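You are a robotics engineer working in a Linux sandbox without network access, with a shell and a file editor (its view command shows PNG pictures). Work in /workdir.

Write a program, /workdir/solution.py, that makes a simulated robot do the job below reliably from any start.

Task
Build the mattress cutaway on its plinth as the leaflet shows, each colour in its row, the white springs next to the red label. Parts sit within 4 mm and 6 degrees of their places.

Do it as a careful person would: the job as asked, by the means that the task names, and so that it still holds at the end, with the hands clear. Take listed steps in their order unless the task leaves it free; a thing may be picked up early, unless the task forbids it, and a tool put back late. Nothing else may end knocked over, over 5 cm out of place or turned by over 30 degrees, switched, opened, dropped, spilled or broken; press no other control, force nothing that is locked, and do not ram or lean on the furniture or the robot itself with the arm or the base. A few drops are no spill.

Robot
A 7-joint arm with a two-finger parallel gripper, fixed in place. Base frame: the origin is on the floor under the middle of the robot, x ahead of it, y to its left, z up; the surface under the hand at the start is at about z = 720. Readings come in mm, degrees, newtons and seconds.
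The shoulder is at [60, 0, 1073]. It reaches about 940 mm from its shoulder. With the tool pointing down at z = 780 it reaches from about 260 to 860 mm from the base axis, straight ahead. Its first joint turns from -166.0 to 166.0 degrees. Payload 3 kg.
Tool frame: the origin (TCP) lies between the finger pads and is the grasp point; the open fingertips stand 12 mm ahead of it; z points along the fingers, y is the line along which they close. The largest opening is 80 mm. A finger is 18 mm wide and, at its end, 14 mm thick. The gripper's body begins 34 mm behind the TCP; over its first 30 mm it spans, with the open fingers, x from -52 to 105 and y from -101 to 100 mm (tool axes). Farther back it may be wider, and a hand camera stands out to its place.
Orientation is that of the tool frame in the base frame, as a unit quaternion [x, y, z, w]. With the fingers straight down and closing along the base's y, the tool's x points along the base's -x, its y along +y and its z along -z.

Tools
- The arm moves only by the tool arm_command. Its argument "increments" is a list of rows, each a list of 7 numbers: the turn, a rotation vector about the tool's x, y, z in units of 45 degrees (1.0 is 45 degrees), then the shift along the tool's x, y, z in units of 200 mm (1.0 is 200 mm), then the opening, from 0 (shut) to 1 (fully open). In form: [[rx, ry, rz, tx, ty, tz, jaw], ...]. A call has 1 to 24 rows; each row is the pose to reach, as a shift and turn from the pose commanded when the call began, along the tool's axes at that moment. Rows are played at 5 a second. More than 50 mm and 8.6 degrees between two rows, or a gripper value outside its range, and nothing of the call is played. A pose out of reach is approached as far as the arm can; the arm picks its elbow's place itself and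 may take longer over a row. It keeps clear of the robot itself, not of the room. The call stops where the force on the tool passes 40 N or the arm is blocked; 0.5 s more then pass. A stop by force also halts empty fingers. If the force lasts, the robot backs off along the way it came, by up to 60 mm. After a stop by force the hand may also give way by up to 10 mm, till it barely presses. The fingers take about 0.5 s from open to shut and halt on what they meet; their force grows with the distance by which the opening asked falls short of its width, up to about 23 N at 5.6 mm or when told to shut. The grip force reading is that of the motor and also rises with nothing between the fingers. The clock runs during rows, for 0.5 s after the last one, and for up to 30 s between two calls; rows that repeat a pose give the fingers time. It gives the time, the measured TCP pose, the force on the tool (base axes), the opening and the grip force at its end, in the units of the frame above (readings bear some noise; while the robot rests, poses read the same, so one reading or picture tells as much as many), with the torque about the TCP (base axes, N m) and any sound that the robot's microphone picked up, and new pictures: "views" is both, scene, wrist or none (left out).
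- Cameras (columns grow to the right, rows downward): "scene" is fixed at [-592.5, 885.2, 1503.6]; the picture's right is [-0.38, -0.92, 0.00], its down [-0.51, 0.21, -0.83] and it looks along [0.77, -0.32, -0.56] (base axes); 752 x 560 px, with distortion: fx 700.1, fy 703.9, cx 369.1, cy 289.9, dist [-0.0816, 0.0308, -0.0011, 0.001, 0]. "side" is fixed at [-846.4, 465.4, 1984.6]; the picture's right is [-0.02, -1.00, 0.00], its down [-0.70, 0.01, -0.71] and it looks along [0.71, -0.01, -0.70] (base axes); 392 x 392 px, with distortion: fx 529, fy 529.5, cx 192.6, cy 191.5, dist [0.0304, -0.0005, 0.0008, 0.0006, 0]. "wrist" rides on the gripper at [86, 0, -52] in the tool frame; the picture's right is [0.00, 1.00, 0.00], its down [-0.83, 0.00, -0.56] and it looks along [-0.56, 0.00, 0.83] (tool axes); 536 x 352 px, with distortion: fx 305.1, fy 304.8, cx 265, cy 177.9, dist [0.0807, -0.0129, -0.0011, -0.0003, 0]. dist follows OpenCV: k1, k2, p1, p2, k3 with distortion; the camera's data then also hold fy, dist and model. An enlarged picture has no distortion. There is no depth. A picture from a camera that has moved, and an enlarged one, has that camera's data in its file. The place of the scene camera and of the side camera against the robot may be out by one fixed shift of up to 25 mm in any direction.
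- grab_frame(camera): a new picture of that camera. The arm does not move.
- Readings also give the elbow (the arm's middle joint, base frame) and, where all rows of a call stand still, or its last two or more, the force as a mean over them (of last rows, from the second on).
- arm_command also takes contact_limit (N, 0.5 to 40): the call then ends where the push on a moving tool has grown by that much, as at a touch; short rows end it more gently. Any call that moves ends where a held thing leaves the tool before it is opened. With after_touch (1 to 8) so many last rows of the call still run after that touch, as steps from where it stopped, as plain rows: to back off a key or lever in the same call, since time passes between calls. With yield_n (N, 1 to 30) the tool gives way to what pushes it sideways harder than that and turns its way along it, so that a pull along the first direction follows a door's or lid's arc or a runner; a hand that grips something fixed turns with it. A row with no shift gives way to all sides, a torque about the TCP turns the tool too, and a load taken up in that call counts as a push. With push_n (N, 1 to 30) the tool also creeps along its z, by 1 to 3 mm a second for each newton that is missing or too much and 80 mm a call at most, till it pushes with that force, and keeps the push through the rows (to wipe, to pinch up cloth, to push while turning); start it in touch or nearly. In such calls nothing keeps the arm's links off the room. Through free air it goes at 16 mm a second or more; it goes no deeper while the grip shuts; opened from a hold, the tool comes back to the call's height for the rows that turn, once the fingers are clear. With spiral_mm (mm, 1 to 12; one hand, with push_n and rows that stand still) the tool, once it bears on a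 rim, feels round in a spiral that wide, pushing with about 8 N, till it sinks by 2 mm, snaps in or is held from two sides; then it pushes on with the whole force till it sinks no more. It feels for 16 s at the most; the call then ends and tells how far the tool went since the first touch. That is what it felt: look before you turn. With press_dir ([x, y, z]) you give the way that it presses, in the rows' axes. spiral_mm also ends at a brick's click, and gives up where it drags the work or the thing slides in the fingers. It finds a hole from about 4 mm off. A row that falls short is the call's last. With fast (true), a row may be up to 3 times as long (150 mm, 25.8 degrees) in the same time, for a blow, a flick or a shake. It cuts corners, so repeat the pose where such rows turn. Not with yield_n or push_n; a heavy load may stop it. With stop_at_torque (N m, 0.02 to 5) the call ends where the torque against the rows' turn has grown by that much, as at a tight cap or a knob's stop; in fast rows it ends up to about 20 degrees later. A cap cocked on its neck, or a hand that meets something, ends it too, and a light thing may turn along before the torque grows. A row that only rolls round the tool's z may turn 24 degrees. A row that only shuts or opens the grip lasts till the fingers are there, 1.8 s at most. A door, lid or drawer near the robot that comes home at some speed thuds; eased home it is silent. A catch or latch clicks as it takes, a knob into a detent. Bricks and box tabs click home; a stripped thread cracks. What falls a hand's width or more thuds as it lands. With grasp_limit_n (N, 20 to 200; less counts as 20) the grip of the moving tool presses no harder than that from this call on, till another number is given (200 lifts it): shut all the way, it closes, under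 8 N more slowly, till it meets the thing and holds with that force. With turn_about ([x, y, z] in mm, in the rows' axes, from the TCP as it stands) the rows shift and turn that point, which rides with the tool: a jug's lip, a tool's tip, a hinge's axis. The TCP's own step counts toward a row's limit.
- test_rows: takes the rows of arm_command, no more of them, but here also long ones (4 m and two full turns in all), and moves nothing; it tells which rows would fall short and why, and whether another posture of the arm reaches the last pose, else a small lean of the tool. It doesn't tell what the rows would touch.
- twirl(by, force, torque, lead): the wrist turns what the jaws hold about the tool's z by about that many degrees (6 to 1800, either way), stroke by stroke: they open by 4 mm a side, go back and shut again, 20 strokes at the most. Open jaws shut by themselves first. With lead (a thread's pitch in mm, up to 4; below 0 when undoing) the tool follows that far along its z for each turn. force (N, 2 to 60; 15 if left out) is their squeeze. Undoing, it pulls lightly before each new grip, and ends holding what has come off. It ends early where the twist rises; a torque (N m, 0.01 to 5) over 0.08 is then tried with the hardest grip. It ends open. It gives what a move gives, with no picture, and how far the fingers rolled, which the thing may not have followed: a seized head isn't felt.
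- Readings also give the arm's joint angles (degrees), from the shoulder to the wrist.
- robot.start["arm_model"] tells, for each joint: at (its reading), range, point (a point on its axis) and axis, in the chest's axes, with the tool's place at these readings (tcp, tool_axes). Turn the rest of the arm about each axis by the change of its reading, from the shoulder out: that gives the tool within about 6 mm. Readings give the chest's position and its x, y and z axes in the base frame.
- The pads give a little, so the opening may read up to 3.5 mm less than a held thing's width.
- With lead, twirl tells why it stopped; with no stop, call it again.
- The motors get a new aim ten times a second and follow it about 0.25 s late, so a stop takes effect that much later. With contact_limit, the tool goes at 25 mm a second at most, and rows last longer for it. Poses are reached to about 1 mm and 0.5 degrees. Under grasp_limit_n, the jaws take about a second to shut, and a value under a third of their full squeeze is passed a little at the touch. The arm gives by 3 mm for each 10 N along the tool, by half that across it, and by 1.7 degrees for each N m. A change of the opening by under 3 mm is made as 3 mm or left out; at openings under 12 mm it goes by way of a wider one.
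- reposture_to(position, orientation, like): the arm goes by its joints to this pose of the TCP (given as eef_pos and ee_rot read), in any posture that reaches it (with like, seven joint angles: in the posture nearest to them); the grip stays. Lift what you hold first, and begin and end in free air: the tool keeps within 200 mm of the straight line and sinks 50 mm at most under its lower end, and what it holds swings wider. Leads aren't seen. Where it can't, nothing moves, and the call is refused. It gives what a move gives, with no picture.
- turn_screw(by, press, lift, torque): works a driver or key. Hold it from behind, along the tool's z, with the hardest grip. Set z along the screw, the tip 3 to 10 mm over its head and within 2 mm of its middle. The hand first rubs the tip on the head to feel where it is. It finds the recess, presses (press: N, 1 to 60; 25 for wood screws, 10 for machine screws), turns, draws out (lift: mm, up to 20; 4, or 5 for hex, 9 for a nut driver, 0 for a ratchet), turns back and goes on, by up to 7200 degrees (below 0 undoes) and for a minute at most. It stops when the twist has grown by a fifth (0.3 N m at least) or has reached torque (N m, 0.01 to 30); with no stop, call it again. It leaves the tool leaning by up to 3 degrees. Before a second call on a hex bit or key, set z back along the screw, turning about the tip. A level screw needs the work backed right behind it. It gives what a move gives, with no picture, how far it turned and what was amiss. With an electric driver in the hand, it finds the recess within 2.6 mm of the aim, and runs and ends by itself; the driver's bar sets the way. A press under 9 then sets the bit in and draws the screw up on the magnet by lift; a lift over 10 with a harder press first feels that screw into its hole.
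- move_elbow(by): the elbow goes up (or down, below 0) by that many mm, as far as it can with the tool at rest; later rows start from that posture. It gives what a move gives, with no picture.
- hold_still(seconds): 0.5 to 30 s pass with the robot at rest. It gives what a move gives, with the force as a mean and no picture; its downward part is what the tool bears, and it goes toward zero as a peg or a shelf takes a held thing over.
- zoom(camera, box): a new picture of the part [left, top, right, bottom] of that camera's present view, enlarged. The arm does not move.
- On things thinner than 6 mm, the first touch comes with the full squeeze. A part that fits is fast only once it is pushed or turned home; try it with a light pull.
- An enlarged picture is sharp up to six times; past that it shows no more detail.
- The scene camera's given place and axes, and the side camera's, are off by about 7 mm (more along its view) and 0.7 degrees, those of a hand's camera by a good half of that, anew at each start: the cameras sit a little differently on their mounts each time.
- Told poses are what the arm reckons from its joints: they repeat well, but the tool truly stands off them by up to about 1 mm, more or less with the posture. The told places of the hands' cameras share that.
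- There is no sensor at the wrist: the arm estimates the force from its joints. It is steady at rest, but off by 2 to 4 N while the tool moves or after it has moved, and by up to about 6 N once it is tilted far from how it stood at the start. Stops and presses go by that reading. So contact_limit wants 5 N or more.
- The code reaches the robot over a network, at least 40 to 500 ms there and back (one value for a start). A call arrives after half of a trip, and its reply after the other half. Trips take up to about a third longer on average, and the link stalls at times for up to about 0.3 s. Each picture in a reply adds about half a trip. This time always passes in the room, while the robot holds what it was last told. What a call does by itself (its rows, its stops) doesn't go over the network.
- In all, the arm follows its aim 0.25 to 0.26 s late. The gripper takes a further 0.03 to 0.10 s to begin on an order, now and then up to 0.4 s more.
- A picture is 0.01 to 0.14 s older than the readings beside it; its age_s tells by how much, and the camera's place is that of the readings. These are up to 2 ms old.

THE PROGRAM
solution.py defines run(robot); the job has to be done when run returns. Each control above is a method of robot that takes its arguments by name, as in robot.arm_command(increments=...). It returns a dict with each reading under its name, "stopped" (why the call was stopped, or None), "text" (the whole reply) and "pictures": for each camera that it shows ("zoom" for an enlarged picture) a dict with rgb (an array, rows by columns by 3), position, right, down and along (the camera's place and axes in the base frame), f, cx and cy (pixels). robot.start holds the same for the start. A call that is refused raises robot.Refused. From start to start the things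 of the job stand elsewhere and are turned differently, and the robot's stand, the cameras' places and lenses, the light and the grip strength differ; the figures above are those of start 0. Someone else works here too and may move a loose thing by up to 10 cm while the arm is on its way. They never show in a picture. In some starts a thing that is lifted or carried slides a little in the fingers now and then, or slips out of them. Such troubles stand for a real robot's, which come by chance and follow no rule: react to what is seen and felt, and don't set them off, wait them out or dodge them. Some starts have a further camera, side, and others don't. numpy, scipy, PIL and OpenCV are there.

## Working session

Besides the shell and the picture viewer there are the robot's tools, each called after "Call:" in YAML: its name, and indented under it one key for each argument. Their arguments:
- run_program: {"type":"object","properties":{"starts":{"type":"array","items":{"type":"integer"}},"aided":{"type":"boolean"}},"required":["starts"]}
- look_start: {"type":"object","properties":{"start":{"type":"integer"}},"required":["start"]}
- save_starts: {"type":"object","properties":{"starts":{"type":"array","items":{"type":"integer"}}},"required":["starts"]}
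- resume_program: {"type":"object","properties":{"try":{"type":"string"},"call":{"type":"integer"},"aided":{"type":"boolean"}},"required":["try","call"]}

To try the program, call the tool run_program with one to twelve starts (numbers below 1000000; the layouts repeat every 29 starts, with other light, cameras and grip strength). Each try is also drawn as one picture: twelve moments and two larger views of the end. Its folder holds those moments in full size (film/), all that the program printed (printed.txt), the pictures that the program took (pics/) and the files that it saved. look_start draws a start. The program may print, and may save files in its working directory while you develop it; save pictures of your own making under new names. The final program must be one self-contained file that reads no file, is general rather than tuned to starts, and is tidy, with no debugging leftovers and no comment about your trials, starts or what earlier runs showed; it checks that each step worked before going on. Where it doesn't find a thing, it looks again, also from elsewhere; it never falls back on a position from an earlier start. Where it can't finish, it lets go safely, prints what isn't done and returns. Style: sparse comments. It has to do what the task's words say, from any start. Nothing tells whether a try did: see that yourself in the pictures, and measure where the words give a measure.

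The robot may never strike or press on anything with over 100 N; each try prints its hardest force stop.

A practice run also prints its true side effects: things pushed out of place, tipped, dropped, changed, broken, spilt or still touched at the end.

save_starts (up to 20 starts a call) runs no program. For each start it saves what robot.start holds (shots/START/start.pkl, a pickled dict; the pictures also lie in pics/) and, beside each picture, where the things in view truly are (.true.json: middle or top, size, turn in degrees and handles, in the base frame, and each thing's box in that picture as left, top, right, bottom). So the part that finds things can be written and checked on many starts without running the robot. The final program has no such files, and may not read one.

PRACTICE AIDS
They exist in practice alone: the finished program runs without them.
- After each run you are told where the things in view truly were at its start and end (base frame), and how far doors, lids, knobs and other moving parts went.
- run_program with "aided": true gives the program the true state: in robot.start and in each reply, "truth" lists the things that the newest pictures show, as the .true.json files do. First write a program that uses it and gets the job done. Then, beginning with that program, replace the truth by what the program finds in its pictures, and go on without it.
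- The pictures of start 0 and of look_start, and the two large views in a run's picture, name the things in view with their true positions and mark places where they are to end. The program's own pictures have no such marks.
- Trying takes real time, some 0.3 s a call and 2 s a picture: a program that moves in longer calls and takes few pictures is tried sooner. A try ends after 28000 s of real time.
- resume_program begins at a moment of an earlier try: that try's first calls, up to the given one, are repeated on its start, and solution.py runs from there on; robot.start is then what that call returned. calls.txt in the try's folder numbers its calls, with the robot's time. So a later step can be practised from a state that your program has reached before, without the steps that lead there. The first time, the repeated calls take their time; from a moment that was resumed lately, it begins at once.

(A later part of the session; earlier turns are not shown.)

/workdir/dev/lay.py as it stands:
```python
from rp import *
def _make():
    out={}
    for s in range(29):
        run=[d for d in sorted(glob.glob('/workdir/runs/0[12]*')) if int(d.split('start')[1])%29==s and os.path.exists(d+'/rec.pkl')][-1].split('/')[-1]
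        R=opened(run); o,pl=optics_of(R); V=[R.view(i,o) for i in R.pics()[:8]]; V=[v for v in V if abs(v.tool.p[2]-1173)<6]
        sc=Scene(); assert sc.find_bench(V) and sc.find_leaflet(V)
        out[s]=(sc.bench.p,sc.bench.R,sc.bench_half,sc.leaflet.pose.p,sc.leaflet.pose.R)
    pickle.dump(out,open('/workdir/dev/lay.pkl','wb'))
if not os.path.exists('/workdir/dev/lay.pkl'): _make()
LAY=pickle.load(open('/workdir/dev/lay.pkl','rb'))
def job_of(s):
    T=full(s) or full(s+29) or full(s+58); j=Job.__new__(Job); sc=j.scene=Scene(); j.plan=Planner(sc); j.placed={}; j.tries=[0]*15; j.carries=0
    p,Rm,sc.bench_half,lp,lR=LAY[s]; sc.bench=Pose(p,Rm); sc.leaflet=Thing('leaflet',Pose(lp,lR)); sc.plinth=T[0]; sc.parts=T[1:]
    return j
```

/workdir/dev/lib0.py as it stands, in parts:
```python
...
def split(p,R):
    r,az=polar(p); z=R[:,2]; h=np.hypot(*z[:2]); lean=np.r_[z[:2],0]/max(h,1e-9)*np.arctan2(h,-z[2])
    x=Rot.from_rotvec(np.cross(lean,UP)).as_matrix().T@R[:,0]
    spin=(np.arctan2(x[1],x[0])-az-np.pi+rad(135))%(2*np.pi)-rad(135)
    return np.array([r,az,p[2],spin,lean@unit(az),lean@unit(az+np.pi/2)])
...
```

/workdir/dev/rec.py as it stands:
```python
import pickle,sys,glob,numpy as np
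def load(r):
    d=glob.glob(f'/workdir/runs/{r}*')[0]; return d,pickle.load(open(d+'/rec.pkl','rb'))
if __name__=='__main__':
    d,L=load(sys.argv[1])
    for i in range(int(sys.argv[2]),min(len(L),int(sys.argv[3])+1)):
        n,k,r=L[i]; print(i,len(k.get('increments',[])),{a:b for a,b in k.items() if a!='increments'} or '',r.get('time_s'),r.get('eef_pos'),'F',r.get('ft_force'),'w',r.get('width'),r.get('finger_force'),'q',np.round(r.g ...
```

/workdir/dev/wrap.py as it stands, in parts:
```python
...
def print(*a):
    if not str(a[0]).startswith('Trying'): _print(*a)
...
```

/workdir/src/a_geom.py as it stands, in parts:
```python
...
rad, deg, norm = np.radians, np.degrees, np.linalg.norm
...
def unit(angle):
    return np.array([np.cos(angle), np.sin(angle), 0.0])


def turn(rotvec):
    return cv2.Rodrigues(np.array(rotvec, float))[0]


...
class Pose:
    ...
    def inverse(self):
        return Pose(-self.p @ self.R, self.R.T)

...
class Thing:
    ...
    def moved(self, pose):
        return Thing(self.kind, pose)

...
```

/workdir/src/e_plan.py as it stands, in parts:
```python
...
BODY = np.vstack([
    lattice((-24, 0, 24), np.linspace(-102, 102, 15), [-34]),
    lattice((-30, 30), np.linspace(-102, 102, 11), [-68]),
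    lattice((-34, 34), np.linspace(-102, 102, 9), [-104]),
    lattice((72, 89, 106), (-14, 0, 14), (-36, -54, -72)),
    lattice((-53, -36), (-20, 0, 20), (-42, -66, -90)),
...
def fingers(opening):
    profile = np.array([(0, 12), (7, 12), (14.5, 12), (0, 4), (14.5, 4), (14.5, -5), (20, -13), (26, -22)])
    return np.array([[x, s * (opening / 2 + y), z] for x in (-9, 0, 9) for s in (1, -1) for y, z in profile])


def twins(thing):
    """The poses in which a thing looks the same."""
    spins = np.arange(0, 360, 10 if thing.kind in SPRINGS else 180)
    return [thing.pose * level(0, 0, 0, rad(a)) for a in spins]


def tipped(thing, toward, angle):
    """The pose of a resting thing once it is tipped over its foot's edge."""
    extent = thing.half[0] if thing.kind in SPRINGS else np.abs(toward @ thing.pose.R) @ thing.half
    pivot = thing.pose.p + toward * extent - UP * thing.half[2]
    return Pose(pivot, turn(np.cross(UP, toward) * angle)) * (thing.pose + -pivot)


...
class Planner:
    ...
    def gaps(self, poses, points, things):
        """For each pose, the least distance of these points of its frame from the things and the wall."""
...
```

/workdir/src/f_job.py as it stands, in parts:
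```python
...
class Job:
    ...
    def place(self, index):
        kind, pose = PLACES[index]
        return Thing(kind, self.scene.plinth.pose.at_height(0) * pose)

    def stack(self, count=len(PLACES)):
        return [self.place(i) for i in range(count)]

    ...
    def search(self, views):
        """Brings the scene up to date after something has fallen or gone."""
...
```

```bash
cd /workdir; grep -v "plinth c.*[0-9]  true-model" runs/022_start209/dev.txt | cut -c1-175 | head -48; python3 dev/rec.py 022_start205 74 81; python3 dev/rec.py 022_start213 273 279;  python3 dev/rec.py 022_start213 343 347
```

```text
FAULT None
survey c32 parts 15 mount [ 2.7  2.7  6.8 -0.6  0.2 -0.3  0.5] plinth [0.5 0.2 8. ] y-0.4 t0 bench [493.  302.1] agree 0.54 gain [7.5 8.3 8.9]
pick c36 t85 rail err [0.  0.2 0. ] y-0.0 t0 w 11.4 33.3 st [26.  0.  0.] str 465 el 1311
  put c42 rail  inhand [-1.  0.  1.] t0 gap [0.8] tip [0. 0.]
    insp c46 0 seen [ 1.8 -0.8] TRUE [ 0.5 -1.5  0. ] y-0.0 t0 
pick c52 t121 rail err [-0.   0.4  0. ] y0.1 t0 w 11.4 32.9 st [92. -0. -0.] str 606 el 1233
  put c57 rail  inhand [-1.  0.  1.] t0 gap [1.6] tip [0. 0.]
    insp c61 1 seen [ 0.3 -0.1] TRUE [-0.4  0.1  0. ] y-0.0 t0 
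pick c68 t162 green err [0.4 1.2 0. ] y0.0 t0 w 45.4 32.8 st [35. -0.  0.] str 629 el 1211
  put c73 green  inhand [ 0. -0.  0.] t1 gap [-0.1] tip [0. 0.]
    insp c77 2 seen [ 0.5 -0.7] TRUE [-1.2 -0.2  0. ] y0.0 t0 
pick c82 t197 green err [1.1 0.  0. ] y0.0 t0 w 45.2 33.0 st [64. -0. -0.] str 475 el 1294
  put c87 green  inhand [ 1. -1. -0.] t1 gap [0.2] tip [0. 0.]
    insp c91 3 seen [0.7 0.1] TRUE [-0.2  1.2  0. ] y0.0 t0 
  FOLLOW c94 green [ 94. 777. 762.] -> gone
  FOLLOW c94 new green [ 24. 717. 762.]
  TROUBLE c94 the green part is no longer where it was 
pick c102 t251 green err [0.1 0.1 0. ] y0.0 t0 w 45.2 32.9 st [47. -0. -0.] str 634 el 1209
  put c110 green  inhand [-1.  0. -0.] t0 gap [-0.0] tip [0. 0.]
    insp c114 4 seen [ 0.1 -0.6] TRUE [-1.4 -0.3  0. ] y0.0 t0 
pick c119 t289 blue err [0.1 1.  0. ] y0.0 t0 w 45.4 33.4 st [43.  0. -0.] str 418 el 1332
  put c124 blue  inhand [-1. -0. -0.] t0 gap [-0.1] tip [ 8. -8.]
    insp c128 5 seen [ 0.  -0.2] TRUE [-1.2 -0.1  0. ] y0.0 t0 
pick c134 t326 blue err [0.7 0.7 0. ] y0.0 t0 w 45.5 32.9 st [44.  0. -0.] str 504 el 1294
  put c139 blue  inhand [-0. -1. -0.] t1 gap [-0.2] tip [-8. -8.]
    insp c143 6 seen [-1.6 -0.3] TRUE [-2.3  0.6  0. ] y0.0 t0 
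pick c151 t368 blue err [0. 1. 0.] y0.0 t0 w 45.1 33.1 st [-10.  29.  -5.] str 681 el 1120
  put c155 blue aside inhand [-1.  0.  0.] t1 gap [0.1] tip [0. 0.]
pick c164 t404 blue err [-0.2  0.3  0. ] y0.0 t0 w 45.1 33.0 st [46. -0.  0.] str 676 el 1162
  put c169 blue  inhand [-0.  0. -1.] t0 gap [-0.5] tip [-4.  0.]
    insp c173 7 seen [-0.2 -0.2] TRUE [-1.4 -0.1  0. ] y0.0 t0 
pick c178 t438 white err [0.4 0.2 0. ] y0.0 t0 w 45.2 33.4 st [42.  0. -0.] str 508 el 1293
  put c185 white  inhand [-1. -0. -0.] t0 gap [0.1] tip [ 8. -8.]
    insp c189 8 seen [ 1.6 -0.8] TRUE [ 1.  -1.9  0. ] y0.0 t0 
pick c194 t473 white err [0.2 1.  0. ] y0.0 t0 w 45.3 32.8 st [62. -0.  0.] str 557 el 1248
  put c198 white  inhand [-1. -1. -0.] t0 gap [-0.3] tip [-6. -6.]
    insp c208 9 seen [3.  3.7] TRUE [3.2 3.9 0. ] y0.0 t0 
pick c214 t525 white err [0.  0.1 0. ] y0.0 t0 w 45.1 33.2 st [43. -0.  0.] str 522 el 1236
  put c218 white  inhand [-0.  0. -0.] t1 gap [0.2] tip [-0. -4.]
    plinth c228 fit-old [-0.6  1. ] y0.05 share 0.98 n 359 MOVED true-model [0.8 1.3 8. ] y-0.4 t0
    insp c228 10 seen [1.2 1.9] TRUE [-0.   0.2  0. ] y0.0 t0 UNPLACED [9]
  TROUBLE c236 the fingers met something on the way down 
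  SEARCH c243 lacks [] new []
  TROUBLE c248 the fingers met something on the way down 
  SEARCH c256 lacks [] new []
  TROUBLE c262 the fingers met something on the way down 
  SEARCH c271 lacks [] new []
  TROUBLE c276 the fingers met something on the way down 
74 1  172.6 [324.0, 568.4, 796.8] F [-0.4, -1.2, 1.2] w 45.3 36.0 q [32, 44, 35, 107, -38, 41, -21] 
75 24  178.5 [376.3, 253.7, 943.4] F [-0.1, 1.2, 0.0] w 45.3 35.6 q [-3, -16, 43, 153, 18, 40, -104] 
76 9  180.9 [388.7, 180.5, 913.5] F [0.7, -0.2, 1.6] w 45.3 35.9 q [-6, -16, 38, 160, 17, 34, -113] 
77 1 {'views': 'wrist'} 181.7 [388.6, 180.6, 913.7] F [0.7, -0.3, 1.5] w 45.3 35.9 q [-6, -16, 38, 160, 17, 34, -113] 
78 16 {'contact_limit': 7.0} 185.6 [388.4, 180.4, 834.8] F [0.5, 0.3, 1.0] w 45.3 36.2 q [-13, 3, 40, 160, -7, 17, -96] 
79 11 {'contact_limit': 7.0} 188.4 [388.6, 180.8, 819.0] F [1.1, -1.0, 1.0] w 45.3 36.5 q [-10, 8, 35, 160, -17, 15, -88] 
80 1  189.1 [388.6, 181.2, 818.8] F [0.0, -0.2, 1.0] w 55.2 0.1 q [-10, 8, 35, 160, -17, 15, -88] stopped in row 1: the force on the tool passed its limit at 40 N (the 
81 7  191.0 [388.5, 181.0, 858.9] F [0.6, 0.5, 0.0] w 53.1 0.0 q [-12, -3, 42, 161, 6, 22, -105] 
273 8  705.0 [455.5, 103.8, 763.7] F [0.2, 0.1, -0.2] w 70.0 0.0 q [-8, 22, 15, 150, -33, 10, -92] 
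274 5 {'contact_limit': 7.0} 707.0 [455.1, 103.6, 740.2] F [0.5, 0.6, -0.1] w 70.0 0.0 q [-3, 26, 10, 148, -38, 7, -89] 
275 1  708.2 [455.0, 103.4, 740.6] F [-0.3, 0.0, 3.5] w 39.5 6.4 q [-3, 26, 10, 148, -38, 7, -89] 
276 24  709.0 [455.0, 103.5, 740.5] F [0.3, 0.2, 2.4] w 38.5 3.9 q [-3, 26, 10, 148, -38, 7, -89] stopped in row 1: the held thing left the tool; the commanded pose is 
277 2  710.2 [455.1, 103.5, 740.5] F [0.5, 0.6, -0.2] w 38.4 3.8 q [-3, 26, 10, 148, -38, 7, -89] 
278 6  712.2 [454.8, 103.4, 780.7] F [2.4, 0.7, -1.6] w 38.4 3.1 q [-12, 19, 20, 151, -30, 12, -95] 
279 24  718.0 [352.2, 420.0, 881.6] F [0.4, -1.3, -0.4] w 38.4 3.8 q [11, 16, 43, 134, -20, 35, 16] 
343 2  870.5 [527.4, 163.0, 763.7] F [1.7, 1.1, -0.3] w 69.9 0.1 q [-23, 36, 36, 132, -51, 27, -81] 
344 5 {'contact_limit': 7.0} 872.4 [528.0, 162.4, 739.9] F [-0.8, 1.4, -0.3] w 69.9 0.1 q [-20, 39, 33, 130, -54, 25, -78] 
345 1  873.9 [527.7, 162.5, 740.4] F [-0.5, 1.1, -0.3] w 38.5 4.1 q [-21, 39, 33, 130, -54, 25, -78] stopped in row 1: the held thing left the tool; the commanded pose is 
346 2  875.1 [527.7, 162.5, 740.4] F [-0.6, 1.1, -0.5] w 38.2 3.5 q [-21, 39, 33, 130, -54, 25, -78] 
347 24  880.9 [452.6, 331.7, 889.1] F [0.8, 0.7, 1.0] w 38.2 3.4 q [-17, 21, 53, 132, -2, 39, -25] 
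```

View /workdir/runs/022_start209/film.png

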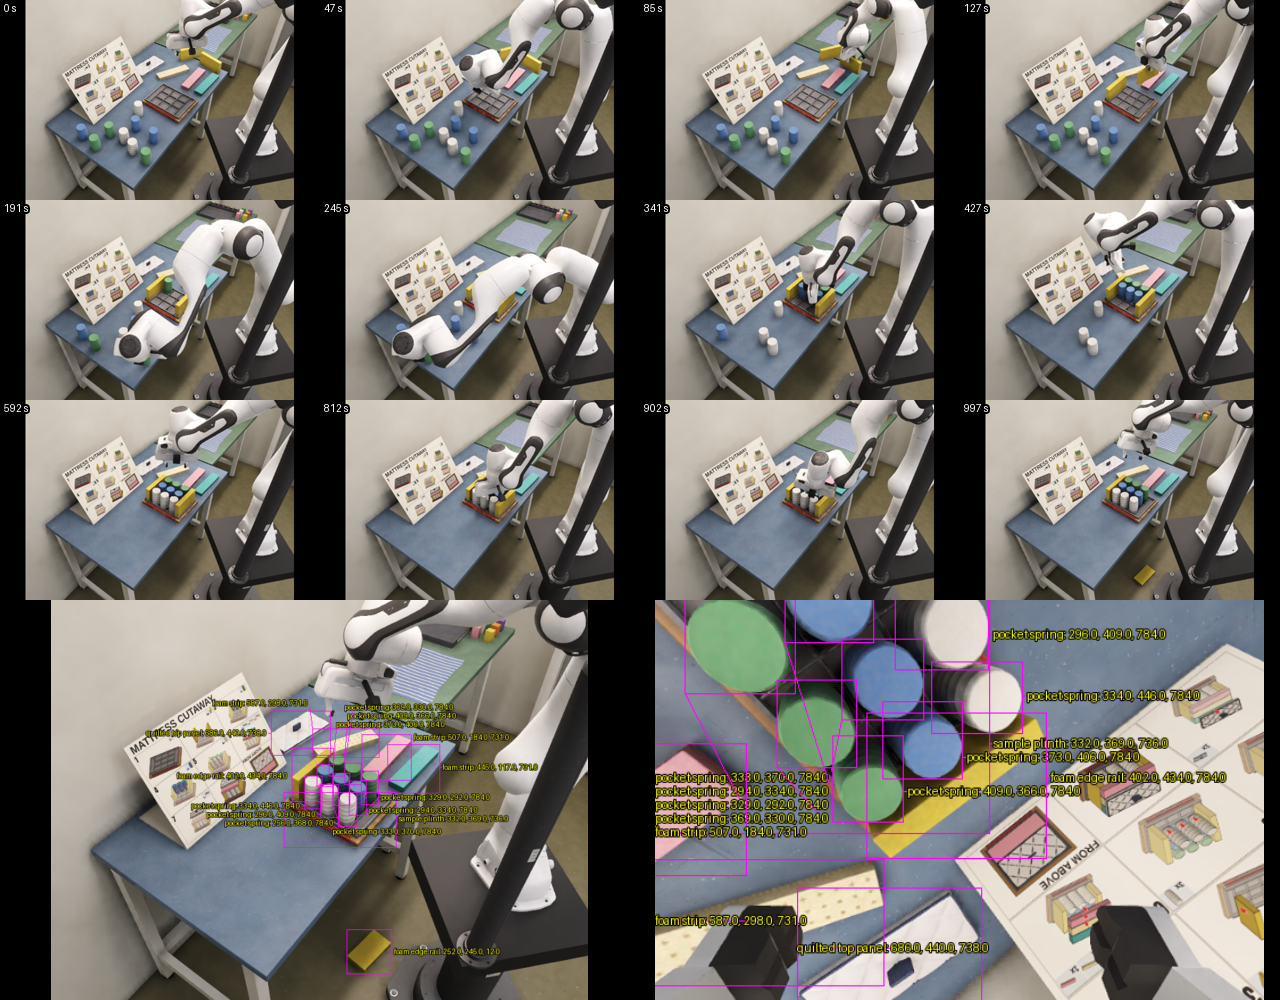

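```bash
cd /workdir/dev; cat > t26.py <<'E'
import glob,re,sys,collections,numpy as np
np.set_printoptions(precision=1,suppress=True,linewidth=200)
S=collections.defaultdict(list)
for d in sorted(glob.glob('/workdir/runs/*')):
    if d.split('/')[-1][:3] not in sys.argv[1:]: continue
    tip=None
    for l in open(d+'/dev.txt'):
        m=re.search(r'put c\d+ (green|blue|white)  inhand.*gap \[(.*?)\] tip \[(.*?)\]',l)
        if m: tip=np.array(m[3].split(),float)
        m=re.search(r'insp c\d+ (\d+) seen.*TRUE \[(.*?)\]',l)
        if m and tip is not None:
            e=np.array(m[2].split(),float)[:2]; t=np.hypot(*tip); u=tip/t if t else np.array([1,0.])
            S[(int(m[1]) if t else 0,int(round(t/4)*4))].append((e@u,e@[-u[1],u[0]],np.hypot(*e),d.split('/')[-1])); tip=None
for k,v in sorted(S.items()):
    A=np.array([x[:3] for x in v]); print(k,len(v),'mean',A.mean(0)[:2],'sd',A.std(0)[:2],'worst',[(np.round(x[:2],1).tolist(),x[3][:3]+x[3][9:]) for x in sorted(v,key=lambda x:-x[2])[:4]])
E
python3 t26.py 018 019 020 021 022; python3 rec.py 022_start209 196 201
```

```text
(0, 0) 146 mean [-0.3 -0.1] sd [0.9 0.7] worst [([-2.7, 0.7], '020184'), ([-1.7, 1.6], '019145'), ([-2.3, -0.1], '019145'), ([1.3, 1.9], '022213')]
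(5, 12) 43 mean [ 0.2 -0.8] sd [1.2 0.8] worst [([1.9, -2.8], '020184'), ([-2.9, -1.1], '018126'), ([2.5, -1.1], '018129'), ([-1.8, -1.9], '019151')]
(6, 12) 42 mean [0.5 0.4] sd [1.3 1. ] worst [([-3.6, 0.6], '019147'), ([-2.1, 2.3], '018129'), ([2.5, 1.2], '018123'), ([2.5, 1.2], '022210')]
(7, 4) 31 mean [ 0.2 -0.1] sd [0.8 0.8] worst [([-1.5, 1.6], '021206'), ([1.9, -0.7], '021192'), ([-1.3, 1.5], '019147'), ([1.2, -0.8], '021191')]
(7, 8) 9 mean [0.9 0.3] sd [2.  0.5] worst [([2.8, 1.2], '019171'), ([-2.8, -0.1], '018125'), ([2.8, 0.1], '019154'), ([2.8, 0.2], '021198')]
(7, 12) 1 mean [ 2.2 -0.6] sd [0. 0.] worst [([2.2, -0.6], '021212')]
(8, 8) 37 mean [-0.8 -0.2] sd [1.2 0.8] worst [([-2.5, -1.6], '019145'), ([-2.8, -0.1], '019171'), ([-2.8, 0.2], '021195'), ([-2.3, -1.1], '021193')]
(8, 12) 3 mean [ 1.2 -0.8] sd [0.7 0.2] worst [([2.1, -0.6], '022209'), ([1.1, -1.1], '018129'), ([0.3, -0.7], '018127')]
(9, 8) 39 mean [-1.1 -0. ] sd [1.2 0.8] worst [([-5.0, -0.5], '022209'), ([-3.7, -0.4], '022213'), ([-3.0, -0.4], '018122'), ([-2.7, -0.3], '018130')]
(9, 12) 1 mean [-1.1 -0.4] sd [0. 0.] worst [([-1.1, -0.4], '018124')]
(10, 4) 36 mean [ 0.4 -0.1] sd [0.7 1. ] worst [([-0.2, -2.7], '019145'), ([1.4, 1.8], '022213'), ([1.9, 1.2], '019172'), ([1.9, 0.3], '018123')]
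(10, 8) 1 mean [ 1.5 -1. ] sd [0. 0.] worst [([1.5, -1.0], '019148')]
196 1 {'views': 'wrist'} 479.5 [256.5, 384.2, 916.5] F [-0.6, -0.1, -1.8] w 45.3 32.7 q [31, -2, 33, 145, -3, 44, -16] 
197 16 {'contact_limit': 7.0} 483.4 [256.5, 384.1, 837.3] F [0.4, -0.7, -1.5] w 45.3 33.2 q [32, 12, 29, 145, -17, 33, -6] 
198 11 {'contact_limit': 7.0} 486.4 [256.7, 384.1, 821.3] F [0.5, -1.3, -0.4] w 45.3 32.9 q [33, 15, 28, 144, -20, 31, -3] 
199 1  487.4 [256.7, 384.0, 821.3] F [0.5, -1.4, -1.0] w 53.4 0.2 q [33, 15, 28, 145, -20, 31, -3] 
200 7  489.4 [256.4, 384.0, 861.1] F [-0.3, -1.1, -1.8] w 53.4 0.1 q [31, 8, 31, 145, -12, 36, -9] 
201 13  492.6 [346.0, 414.2, 988.2] F [-1.1, 0.8, -0.7] w 80.0 0.0 q [31, 18, 30, 108, -14, 88, -6] 
```

```bash
cd /workdir/dev; cat > t27.py <<'E'
from lay import *
j=job_of(0); sc=j.scene; plan=j.plan
for idx in range(4,11):
    things=[sc.plinth]+j.stack(idx); target=j.place(idx); out=[]
    for pitch in (0,10,20):
      hold=Pose((0,0,34.5),turn([0,np.pi+rad(pitch),0])).inverse(); row=[]
      for tilt in (0,2,3,4,5,6,8):
        best=(-99,)
        for a in range(0,360,22) if tilt else [0]:
            tools=[t*hold.inverse() for t in twins(target.moved(tipped(target,target.pose.R@unit(rad(a)),rad(tilt))))]
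            body=target.solids[0]
            r=np.minimum(np.minimum(plan.gaps(tools,fingers(46.4+5),things),plan.gaps(tools,BODY,things)+0),plan.gaps(tools,hold(body.points[body.points[:,2]>=42.5][::2]),things)+1.5)
            best=max(best,(round(float(r.max()),1),a,int(r.argmax())*10))
        row.append(best)
      print(idx,'pitch',pitch,*['%4.1f(%3d,%3d)'%b for b in row])
E
python3 t27.py
```

```text
4 pitch 0 11.3(  0, 10) 11.4( 88,  0) 11.6( 88, 20) 11.8( 88,  0) 11.9( 88,340) 12.0( 88,  0) 12.7( 88, 10)
4 pitch 10 11.3(  0, 10) 11.4( 88,  0) 11.6( 88,  0) 11.8( 88,  0) 11.9( 88,  0) 12.0( 88,  0) 12.7( 88, 10)
4 pitch 20 11.3(  0, 10) 11.4( 88,  0) 11.6( 88, 20) 11.8( 88,  0) 11.9( 88,180) 12.0( 88,  0) 12.7( 88, 10)
5 pitch 0 -2.7(  0, 40) -0.4(  0, 40)  0.7(352,320)  1.9(352,140)  3.1(352,140)  4.3(352,140)  5.5(308,150)
5 pitch 10 -3.3(  0,140) -0.5(352,140)  1.0(  0,140)  2.4(352,140)  3.9(  0,140)  4.9(352,140)  7.0(308,150)
5 pitch 20 -3.6(  0,140) -0.9(352,140)  0.6(  0,140)  2.0(  0,140)  3.4(352,140)  4.7(352,140)  6.2(330,140)
6 pitch 0 -2.7(  0, 40) -0.4(176, 40)  0.7(176, 40)  1.9(176, 40)  3.1(176, 40)  4.0(198,220)  5.8(198,220)
6 pitch 10 -3.3(  0,320) -0.5(176, 40)  1.0(176, 40)  2.4(176, 40)  3.9(176, 40)  4.9(198, 40)  6.7(220, 30)
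6 pitch 20 -3.6(  0,320) -0.9(176, 40)  0.6(176, 40)  2.0(176, 40)  3.4(176, 40)  4.4(198, 40)  6.1(220, 30)
7 pitch 0  2.5(  0,320)  4.8(330,140)  5.7(198, 40)  5.6(264,140)  5.7(286, 40)  6.0(286, 40)  6.5(242,140)
7 pitch 10  1.8(  0, 40)  4.6(330,140)  4.8(264, 40)  4.9(286, 40)  4.8(286, 40)  5.6(242,140)  6.0(264, 30)
7 pitch 20  1.1(  0, 40)  3.4(286,140)  3.7(264,140)  3.6(286, 40)  4.1(242,140)  4.1(242,140)  5.2(264, 30)
8 pitch 0  1.0(  0,140)  2.8(308,140)  3.7(308,140)  4.6(308,140)  5.6(308,140)  6.4(308,140)  8.2(308,140)
8 pitch 10  0.5(  0,140)  3.3(264,140)  4.6(286,140)  5.1(286,140)  6.2(308,140)  7.5(308,140) 10.1(308,140)
8 pitch 20  0.3(  0,140)  3.0(264,140)  4.2(286,140)  5.6(286,140)  6.9(286,140)  8.2(286,140) 10.5(286,140)
9 pitch 0  1.0(  0, 40)  3.0(242, 40)  3.7(242, 40)  4.2(242, 40)  5.0(220,220)  6.1(220, 40)  8.3(220, 40)
9 pitch 10  0.5(  0, 40)  3.3(264, 40)  4.3(242, 40)  5.5(242, 40)  6.6(242, 40)  7.4(242, 40)  9.7(220, 40)
9 pitch 20  0.3(  0, 40)  3.0(264, 40)  4.4(264, 40)  5.7(264, 40)  7.0(264, 40)  7.9(264, 40) 10.2(242, 40)
10 pitch 0  2.5(  0,320)  4.8(330,140)  5.7(198, 40)  5.6(264,140)  5.7(286, 40)  6.0(286, 40)  6.5(242,140)
10 pitch 10  1.8(  0, 40)  4.6(330,140)  4.8(264, 40)  4.9(286, 40)  4.8(286, 40)  5.6(242,140)  6.0(264, 30)
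10 pitch 20  1.1(  0, 40)  3.4(286,140)  3.7(264,140)  3.6(286, 40)  4.1(242,140)  4.1(242,140)  5.2(264, 30)
```

```bash
cd /workdir; wc -l src/*; cat dev/build.sh; cat src/a_geom.py src/d_arm.py
```

```text
  170 src/a_geom.py
  213 src/b_vision.py
  247 src/c_scene.py
  153 src/d_arm.py
  234 src/e_plan.py
  415 src/f_job.py
 1432 total
#!/bin/bash
cd /workdir; cat src/[a-y]_*.py > solution.py
for f in "$@"; do cat dev/$f.py >> solution.py; done
python3 -c "import ast;ast.parse(open('/workdir/solution.py').read())" && wc -l solution.py
"""Builds the mattress cutaway: rails, spring rows, foam strips, quilted panel. Units: mm, radians."""
from contextlib import suppress
from functools import cached_property
from itertools import product

import cv2
import numpy as np
from scipy.optimize import least_squares
from scipy.spatial.transform import Rotation

rad, deg, norm = np.radians, np.degrees, np.linalg.norm
UP = np.array([0.0, 0.0, 1.0])
TABLE = 720.0
FLOOR = TABLE + 22.0
DECK = FLOOR + 85.0
PITCH = 54.0
SHOULDER = np.array([60.0, 0.0, 1073.0])
CAMERA = np.array([86.0, 0.0, -52.0])
SPRINGS = ("green", "blue", "white")
STRIPS = ("teal", "cream", "pink")


# ---------------------------------------------------------------- geometry

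def unit(angle):
    return np.array([np.cos(angle), np.sin(angle), 0.0])


def turn(rotvec):
    return cv2.Rodrigues(np.array(rotvec, float))[0]


def wrap(angle, period=2 * np.pi):
    return (angle + period / 2) % period - period / 2


def heading(v):
    return np.arctan2(v[1], v[0])


def azimuth(p):
    return heading(p - SHOULDER)


def angle_between(A, B):
    return np.arccos(np.clip((np.trace(A.T @ B) - 1) / 2, -1, 1))


class Pose:
    def __init__(self, p=(0, 0, 0), R=np.eye(3)):
        self.p, self.R = np.array(p, float), np.array(R, float)

    def __call__(self, points):
        return np.asarray(points) @ self.R.T + self.p

    def __mul__(self, other):
        return Pose(self(other.p), self.R @ other.R)

    def __add__(self, shift):
        return Pose(self.p + shift, self.R)

    def local(self, points):
        return (np.asarray(points) - self.p) @ self.R

    def inverse(self):
        return Pose(-self.p @ self.R, self.R.T)

    def nudged(self, step):
        return Pose(self.p + step[:3], turn(step[3:]) @ self.R)

    def at_height(self, z):
        return Pose([*self.p[:2], z], self.R)

    @property
    def yaw(self):
        return heading(self.R[:, 0])


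def level(x, y, z, yaw=0.0):
    return Pose((x, y, z), turn(UP * yaw))


class Solid:
    """A box or an upright cylinder, with points along its edges and the normals of the faces that meet there."""

    def __init__(self, half, colour=None, at=Pose(), round_=False, rim=1.0):
        self.half, self.colour, self.at, self.round = np.array(half, float), colour, at, round_
        x, y, z = self.half
        if round_:
            ring = np.array([unit(a) * x for a in np.arange(36) * np.pi / 18])
        else:
            ring = np.array([[x, y, 0], [-x, y, 0], [-x, -y, 0], [x, -y, 0]])
        sides = np.roll(ring, -1, 0) - ring
        out = np.cross(sides, UP) / norm(sides, axis=1)[:, None]
        rows = []
        for i, corner in enumerate(ring):
            n = int(np.ceil(norm(sides[i]) / 5))
            for k in (np.arange(n) + 0.5) / n:
                for s in (1, -1):
                    rows.append([(corner + sides[i] * k) * rim + UP * s * z, sides[i] / norm(sides[i]), out[i], UP * s])
            n = int(2 * z / 5)
            for k in (np.arange(n) + 0.5) / max(n, 1):
                rows.append([corner + UP * z * (2 * k - 1), UP, out[i], out[i - 1]])
        self.points, self.along, self.face_a, self.face_b = np.array(rows).transpose(1, 0, 2)

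    def outline(self, eye):
        """Points, directions and outward normals of the silhouette seen from eye, in the owner's frame."""
        ray = self.at.local(eye) - self.points
        keep = ((ray * self.face_a).sum(1) > 0) != ((ray * self.face_b).sum(1) > 0)
        out = np.cross(ray[keep], self.along[keep])
        out *= np.sign((out * self.points[keep]).sum(1))[:, None] / norm(out, axis=1)[:, None]
        return self.at(self.points[keep]), self.along[keep] @ self.at.R.T, out @ self.at.R.T

    def distance(self, points):
        q = self.at.local(points)
        if self.round:
            d = np.stack([np.hypot(q[..., 0], q[..., 1]), np.abs(q[..., 2])], -1) - self.half[1:]
        else:
            d = np.abs(q) - self.half
        return norm(np.maximum(d, 0), axis=-1) + np.minimum(d.max(-1), 0)

    def hides(self, points, eye, pad):
        start = self.at.local(points)
        ray = self.at.local(eye) - start + 1e-9
        half = self.half + pad
        a, b = (-half - start) / ray, (half - start) / ray
        enter, leave = np.maximum(np.minimum(a, b).max(1), 0), np.maximum(a, b).min(1)
        hit = leave > enter
        if self.round:
            t = -(start[:, :2] * ray[:, :2]).sum(1) / (ray[:, :2] ** 2).sum(1)
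            t = np.minimum(np.maximum(t, enter), leave)
            hit &= norm(start[:, :2] + t[:, None] * ray[:, :2], axis=1) < half[0]
        return hit


SLOPE = turn([rad(60.0), 0, 0])
# The first solid is the body; those with a colour are what the camera looks for.
SHAPES = {
    "rail": [Solid((78, 12, 42.5), "yellow", rim=0.99)],
    "panel": [Solid((107, 53, 7.5)), Solid((102.9, 50, 0.5), "white", Pose((0, 0, 6))),
              Solid((16, 3, 11), "dark", Pose((0, 0, 18.5)))],
    "plinth": [Solid((124.7, 95.8, 8), "wood"), Solid((114.2, 84.9, 8), "grey", Pose((0, 0, 16)))],
    "finger": [Solid((11, 20, 30), "dark")],
    "leaflet": [Solid((210, 95, 1), None, Pose((0, 95, 0))),
                Solid((210, 149, 1), "paper", Pose(SLOPE @ [0, 149, 1], SLOPE))],
    **{c: [Solid((23.2, 23.2, 42.5), c, round_=True, rim=0.915)] for c in SPRINGS},
    **{c: [Solid((107, 26, 11), c, rim=0.99)] for c in STRIPS},
}
STOCK = {"rail": 2, "green": 3, "blue": 3, "white": 3, "teal": 1, "cream": 1, "pink": 1, "panel": 1}


class Thing:
    def __init__(self, kind, pose):
        self.kind, self.pose, self.solids = kind, pose, SHAPES[kind]
        self.half = self.solids[0].half
        self.colour = next(s.colour for s in self.solids if s.colour)

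    def moved(self, pose):
        return Thing(self.kind, pose)

    @property
    def fallen(self):
        return bool(abs(self.pose.R[2, 2]) < 0.9)

    def distance(self, points):
        q = self.pose.local(points)
        return np.min([s.distance(q) for s in self.solids], 0)

    def skin(self):
        return self.pose(np.vstack([s.at(s.points) for s in self.solids]))


# ---------------------------------------------------------------- the arm

EASY_SPIN = rad(45)


class Trouble(Exception):
    """A step went wrong; the job looks again and goes on from what it sees."""


def hand_pose(p, spin, outward=0.0, sideways=0.0):
    """Fingers down at p, spun out of the arm's own plane and leaning outward and sideways."""
    az = azimuth(p)
    lean = outward * unit(az) + sideways * unit(az + np.pi / 2)
    return Pose(p, turn([lean[1], -lean[0], 0]) @ turn(UP * (az + spin)) * [-1, 1, -1])


def stance(pose):
    """The spin and the two leans of a tool pose, as hand_pose takes them."""
    az, z = azimuth(pose.p), pose.R[:, 2]
    lean = unit(heading(z)) * np.arccos(np.clip(-z[2], -1, 1))
    spin = heading(-turn([-lean[1], lean[0], 0]) @ pose.R[:, 0]) - az
    return np.array([EASY_SPIN + wrap(spin - EASY_SPIN), lean @ unit(az), lean @ unit(az + np.pi / 2)])


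def stretch(pose):
    """Distance from the shoulder to the wrist joint."""
    flange = pose([0, 0, -207]) - SHOULDER
    along = flange @ pose.R[:, 2]
    return np.hypot(along, np.sqrt(flange @ flange - along ** 2) - 88)


def effort(pose):
    """What a pose costs the arm; infinite beyond its reach or the wrist's range."""
    reach, spin = stretch(pose), abs(deg(stance(pose)[0] - EASY_SPIN))
    folded = min(reach, stretch(pose + UP * 25)) if reach < 270 else reach
    if folded < 170 or reach > 708 or spin > 142:
        return np.inf
    return 1.5 * (spin / 100) ** 4 + max(reach - 685, 0) / 8 + (max(245 - folded, 0) / 10) ** 2


def kept_out(pose, least=220.0):
    """The pose, moved away from the robot as far as the folded arm needs."""
    for _ in range(4):
        pose = pose + unit(azimuth(pose.p)) * max(least - stretch(pose), 0)
    return pose


def leg(a, b, stride=45.0):
    """A straight move that starts and ends softly, with the wrist turning the way that its range allows."""
    first, last, least = stance(a), stance(b), min(stretch(a), stretch(b), 220) - 3

    def at(t):
        return kept_out(hand_pose(a.p + (b.p - a.p) * t, *(first + (last - first) * t)), least)

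    probes = [at(t) for t in np.linspace(0, 1, 9)]
    need = max(max(norm(u.p - v.p) / stride, angle_between(u.R, v.R) / rad(7.8)) for u, v in zip(probes, probes[1:]))
    n = int(4 * np.pi * need) + 2
    return [at(t) for t in (1 - np.cos(np.pi * np.arange(1, n + 1) / n)) / 2]


class Arm:
    def __init__(self, robot):
        self.robot, self.optics = robot, Optics()
        self.read(robot.start)
        self.aim, self.jaw = self.pose, self.width

    def read(self, reply):
        self.reply, self.width = reply, reply["width"]
        self.pose = Pose(reply["eef_pos"], Rotation.from_quat(reply["ee_rot"]).as_matrix())

    def call(self, control, **arguments):
        try:
            self.read(control(**arguments))
        except self.robot.Refused as refusal:
            raise Trouble(f"a move was refused: {refusal}")

    def play(self, poses, jaws=None, **options):
        """Runs through the poses; gives why the arm stopped short, if it did."""
        jaws = np.broadcast_to(self.jaw if jaws is None else jaws, len(poses))
        for i in range(0, len(poses), 24):
            rows = [np.r_[Rotation.from_matrix(self.aim.R.T @ p.R).as_rotvec() / rad(45), self.aim.local(p.p) / 200,
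                          np.clip(jaw / 80, 0, 1)].tolist() for p, jaw in zip(poses[i:i + 24], jaws[i:])]
            self.call(self.robot.arm_command, increments=rows, **options)
            self.aim, self.jaw = poses[i + len(rows) - 1], jaws[i + len(rows) - 1]
            stopped = self.reply["stopped"]
            if stopped or norm(self.aim.p - self.pose.p) > 9 or angle_between(self.aim.R, self.pose.R) > rad(4):
                self.aim = self.pose
                return stopped or "the arm fell short"
        return None

    def move(self, *corners, jaw=None, stride=45.0):
        poses = []
        for corner in corners:
            start = poses[-1] if poses else self.aim
            if norm(corner.p - start.p) > 0.01 or angle_between(corner.R, start.R) > 1e-4:
                poses += leg(start, corner, stride)
        stopped = self.play(poses or [self.aim], jaw)
        if stopped:
            raise Trouble(stopped)

    def set_jaw(self, jaw):
        self.play([self.aim], jaw)

    def grips(self, width):
        """Whether the fingers press on something about this wide; soft foam takes a few readings to be sure of."""
        for _ in range(3):
            if not self.reply["stopped"] and self.reply["finger_force"] > 1.2 and width / 3 < self.width < width + 3:
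                return True
            self.play([self.aim] * 2)
        return False

    def wound_up(self):
        joints = np.abs(self.reply["joint angles"])
        return joints[2] > 35 or joints[4] > 100

    def reposture(self, goal):
        """Goes by the joints to a pose, arriving with the elbow on top and the wrist unflipped."""
        like = [float(q) for q in (deg(azimuth(goal.p)), -10, 0, 140, 0, 50, -deg(stance(goal)[0]))]
        self.call(self.robot.reposture_to, position=goal.p.tolist(), like=like,
                  orientation=Rotation.from_matrix(goal.R).as_quat().tolist())
        self.aim = self.pose if self.reply["stopped"] else goal

    def settle(self, goal, tip=(0, 0, 0)):
        """Takes out most of what a point of the tool's frame stands beside its goal."""
        for _ in range(2):
            error = (goal(tip) - self.pose(tip)) * [1, 1, 0]
            if 0.6 < norm(error) < 8:
                self.move(self.aim + 0.65 * error)

    def feel(self, shift, stride=5.0):
        """Moves straight and slowly until the hand meets something; tells whether it did. An early touch has to repeat."""
        start, length = self.aim, norm(shift)
        way, done, last = shift / length, 0.0, -np.inf
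        while True:
            steps = np.linspace(done, length, int((length - done) / stride) + 2)[1:]
            stopped = self.play([start + way * s for s in steps], contact_limit=7.0)
            if not stopped:
                return False
            if "force" not in stopped:
                raise Trouble(stopped)
            done = way @ (self.pose.p - start.p)
            if "row's line" in stopped:
                self.aim = start + way * done
            if done > length - 3 or done < last + 3:
                return True
            last = done

    def view(self, held=None):
        self.play([self.aim], views="wrist")
        hand = [Thing("finger", Pose((0, s * (self.width / 2 + 18.5), -17))) for s in (1, -1)] + [held] * bool(held)
        return View(self.reply["pictures"]["wrist"], self.optics, [t.moved(self.pose * t.pose) for t in hand])
```

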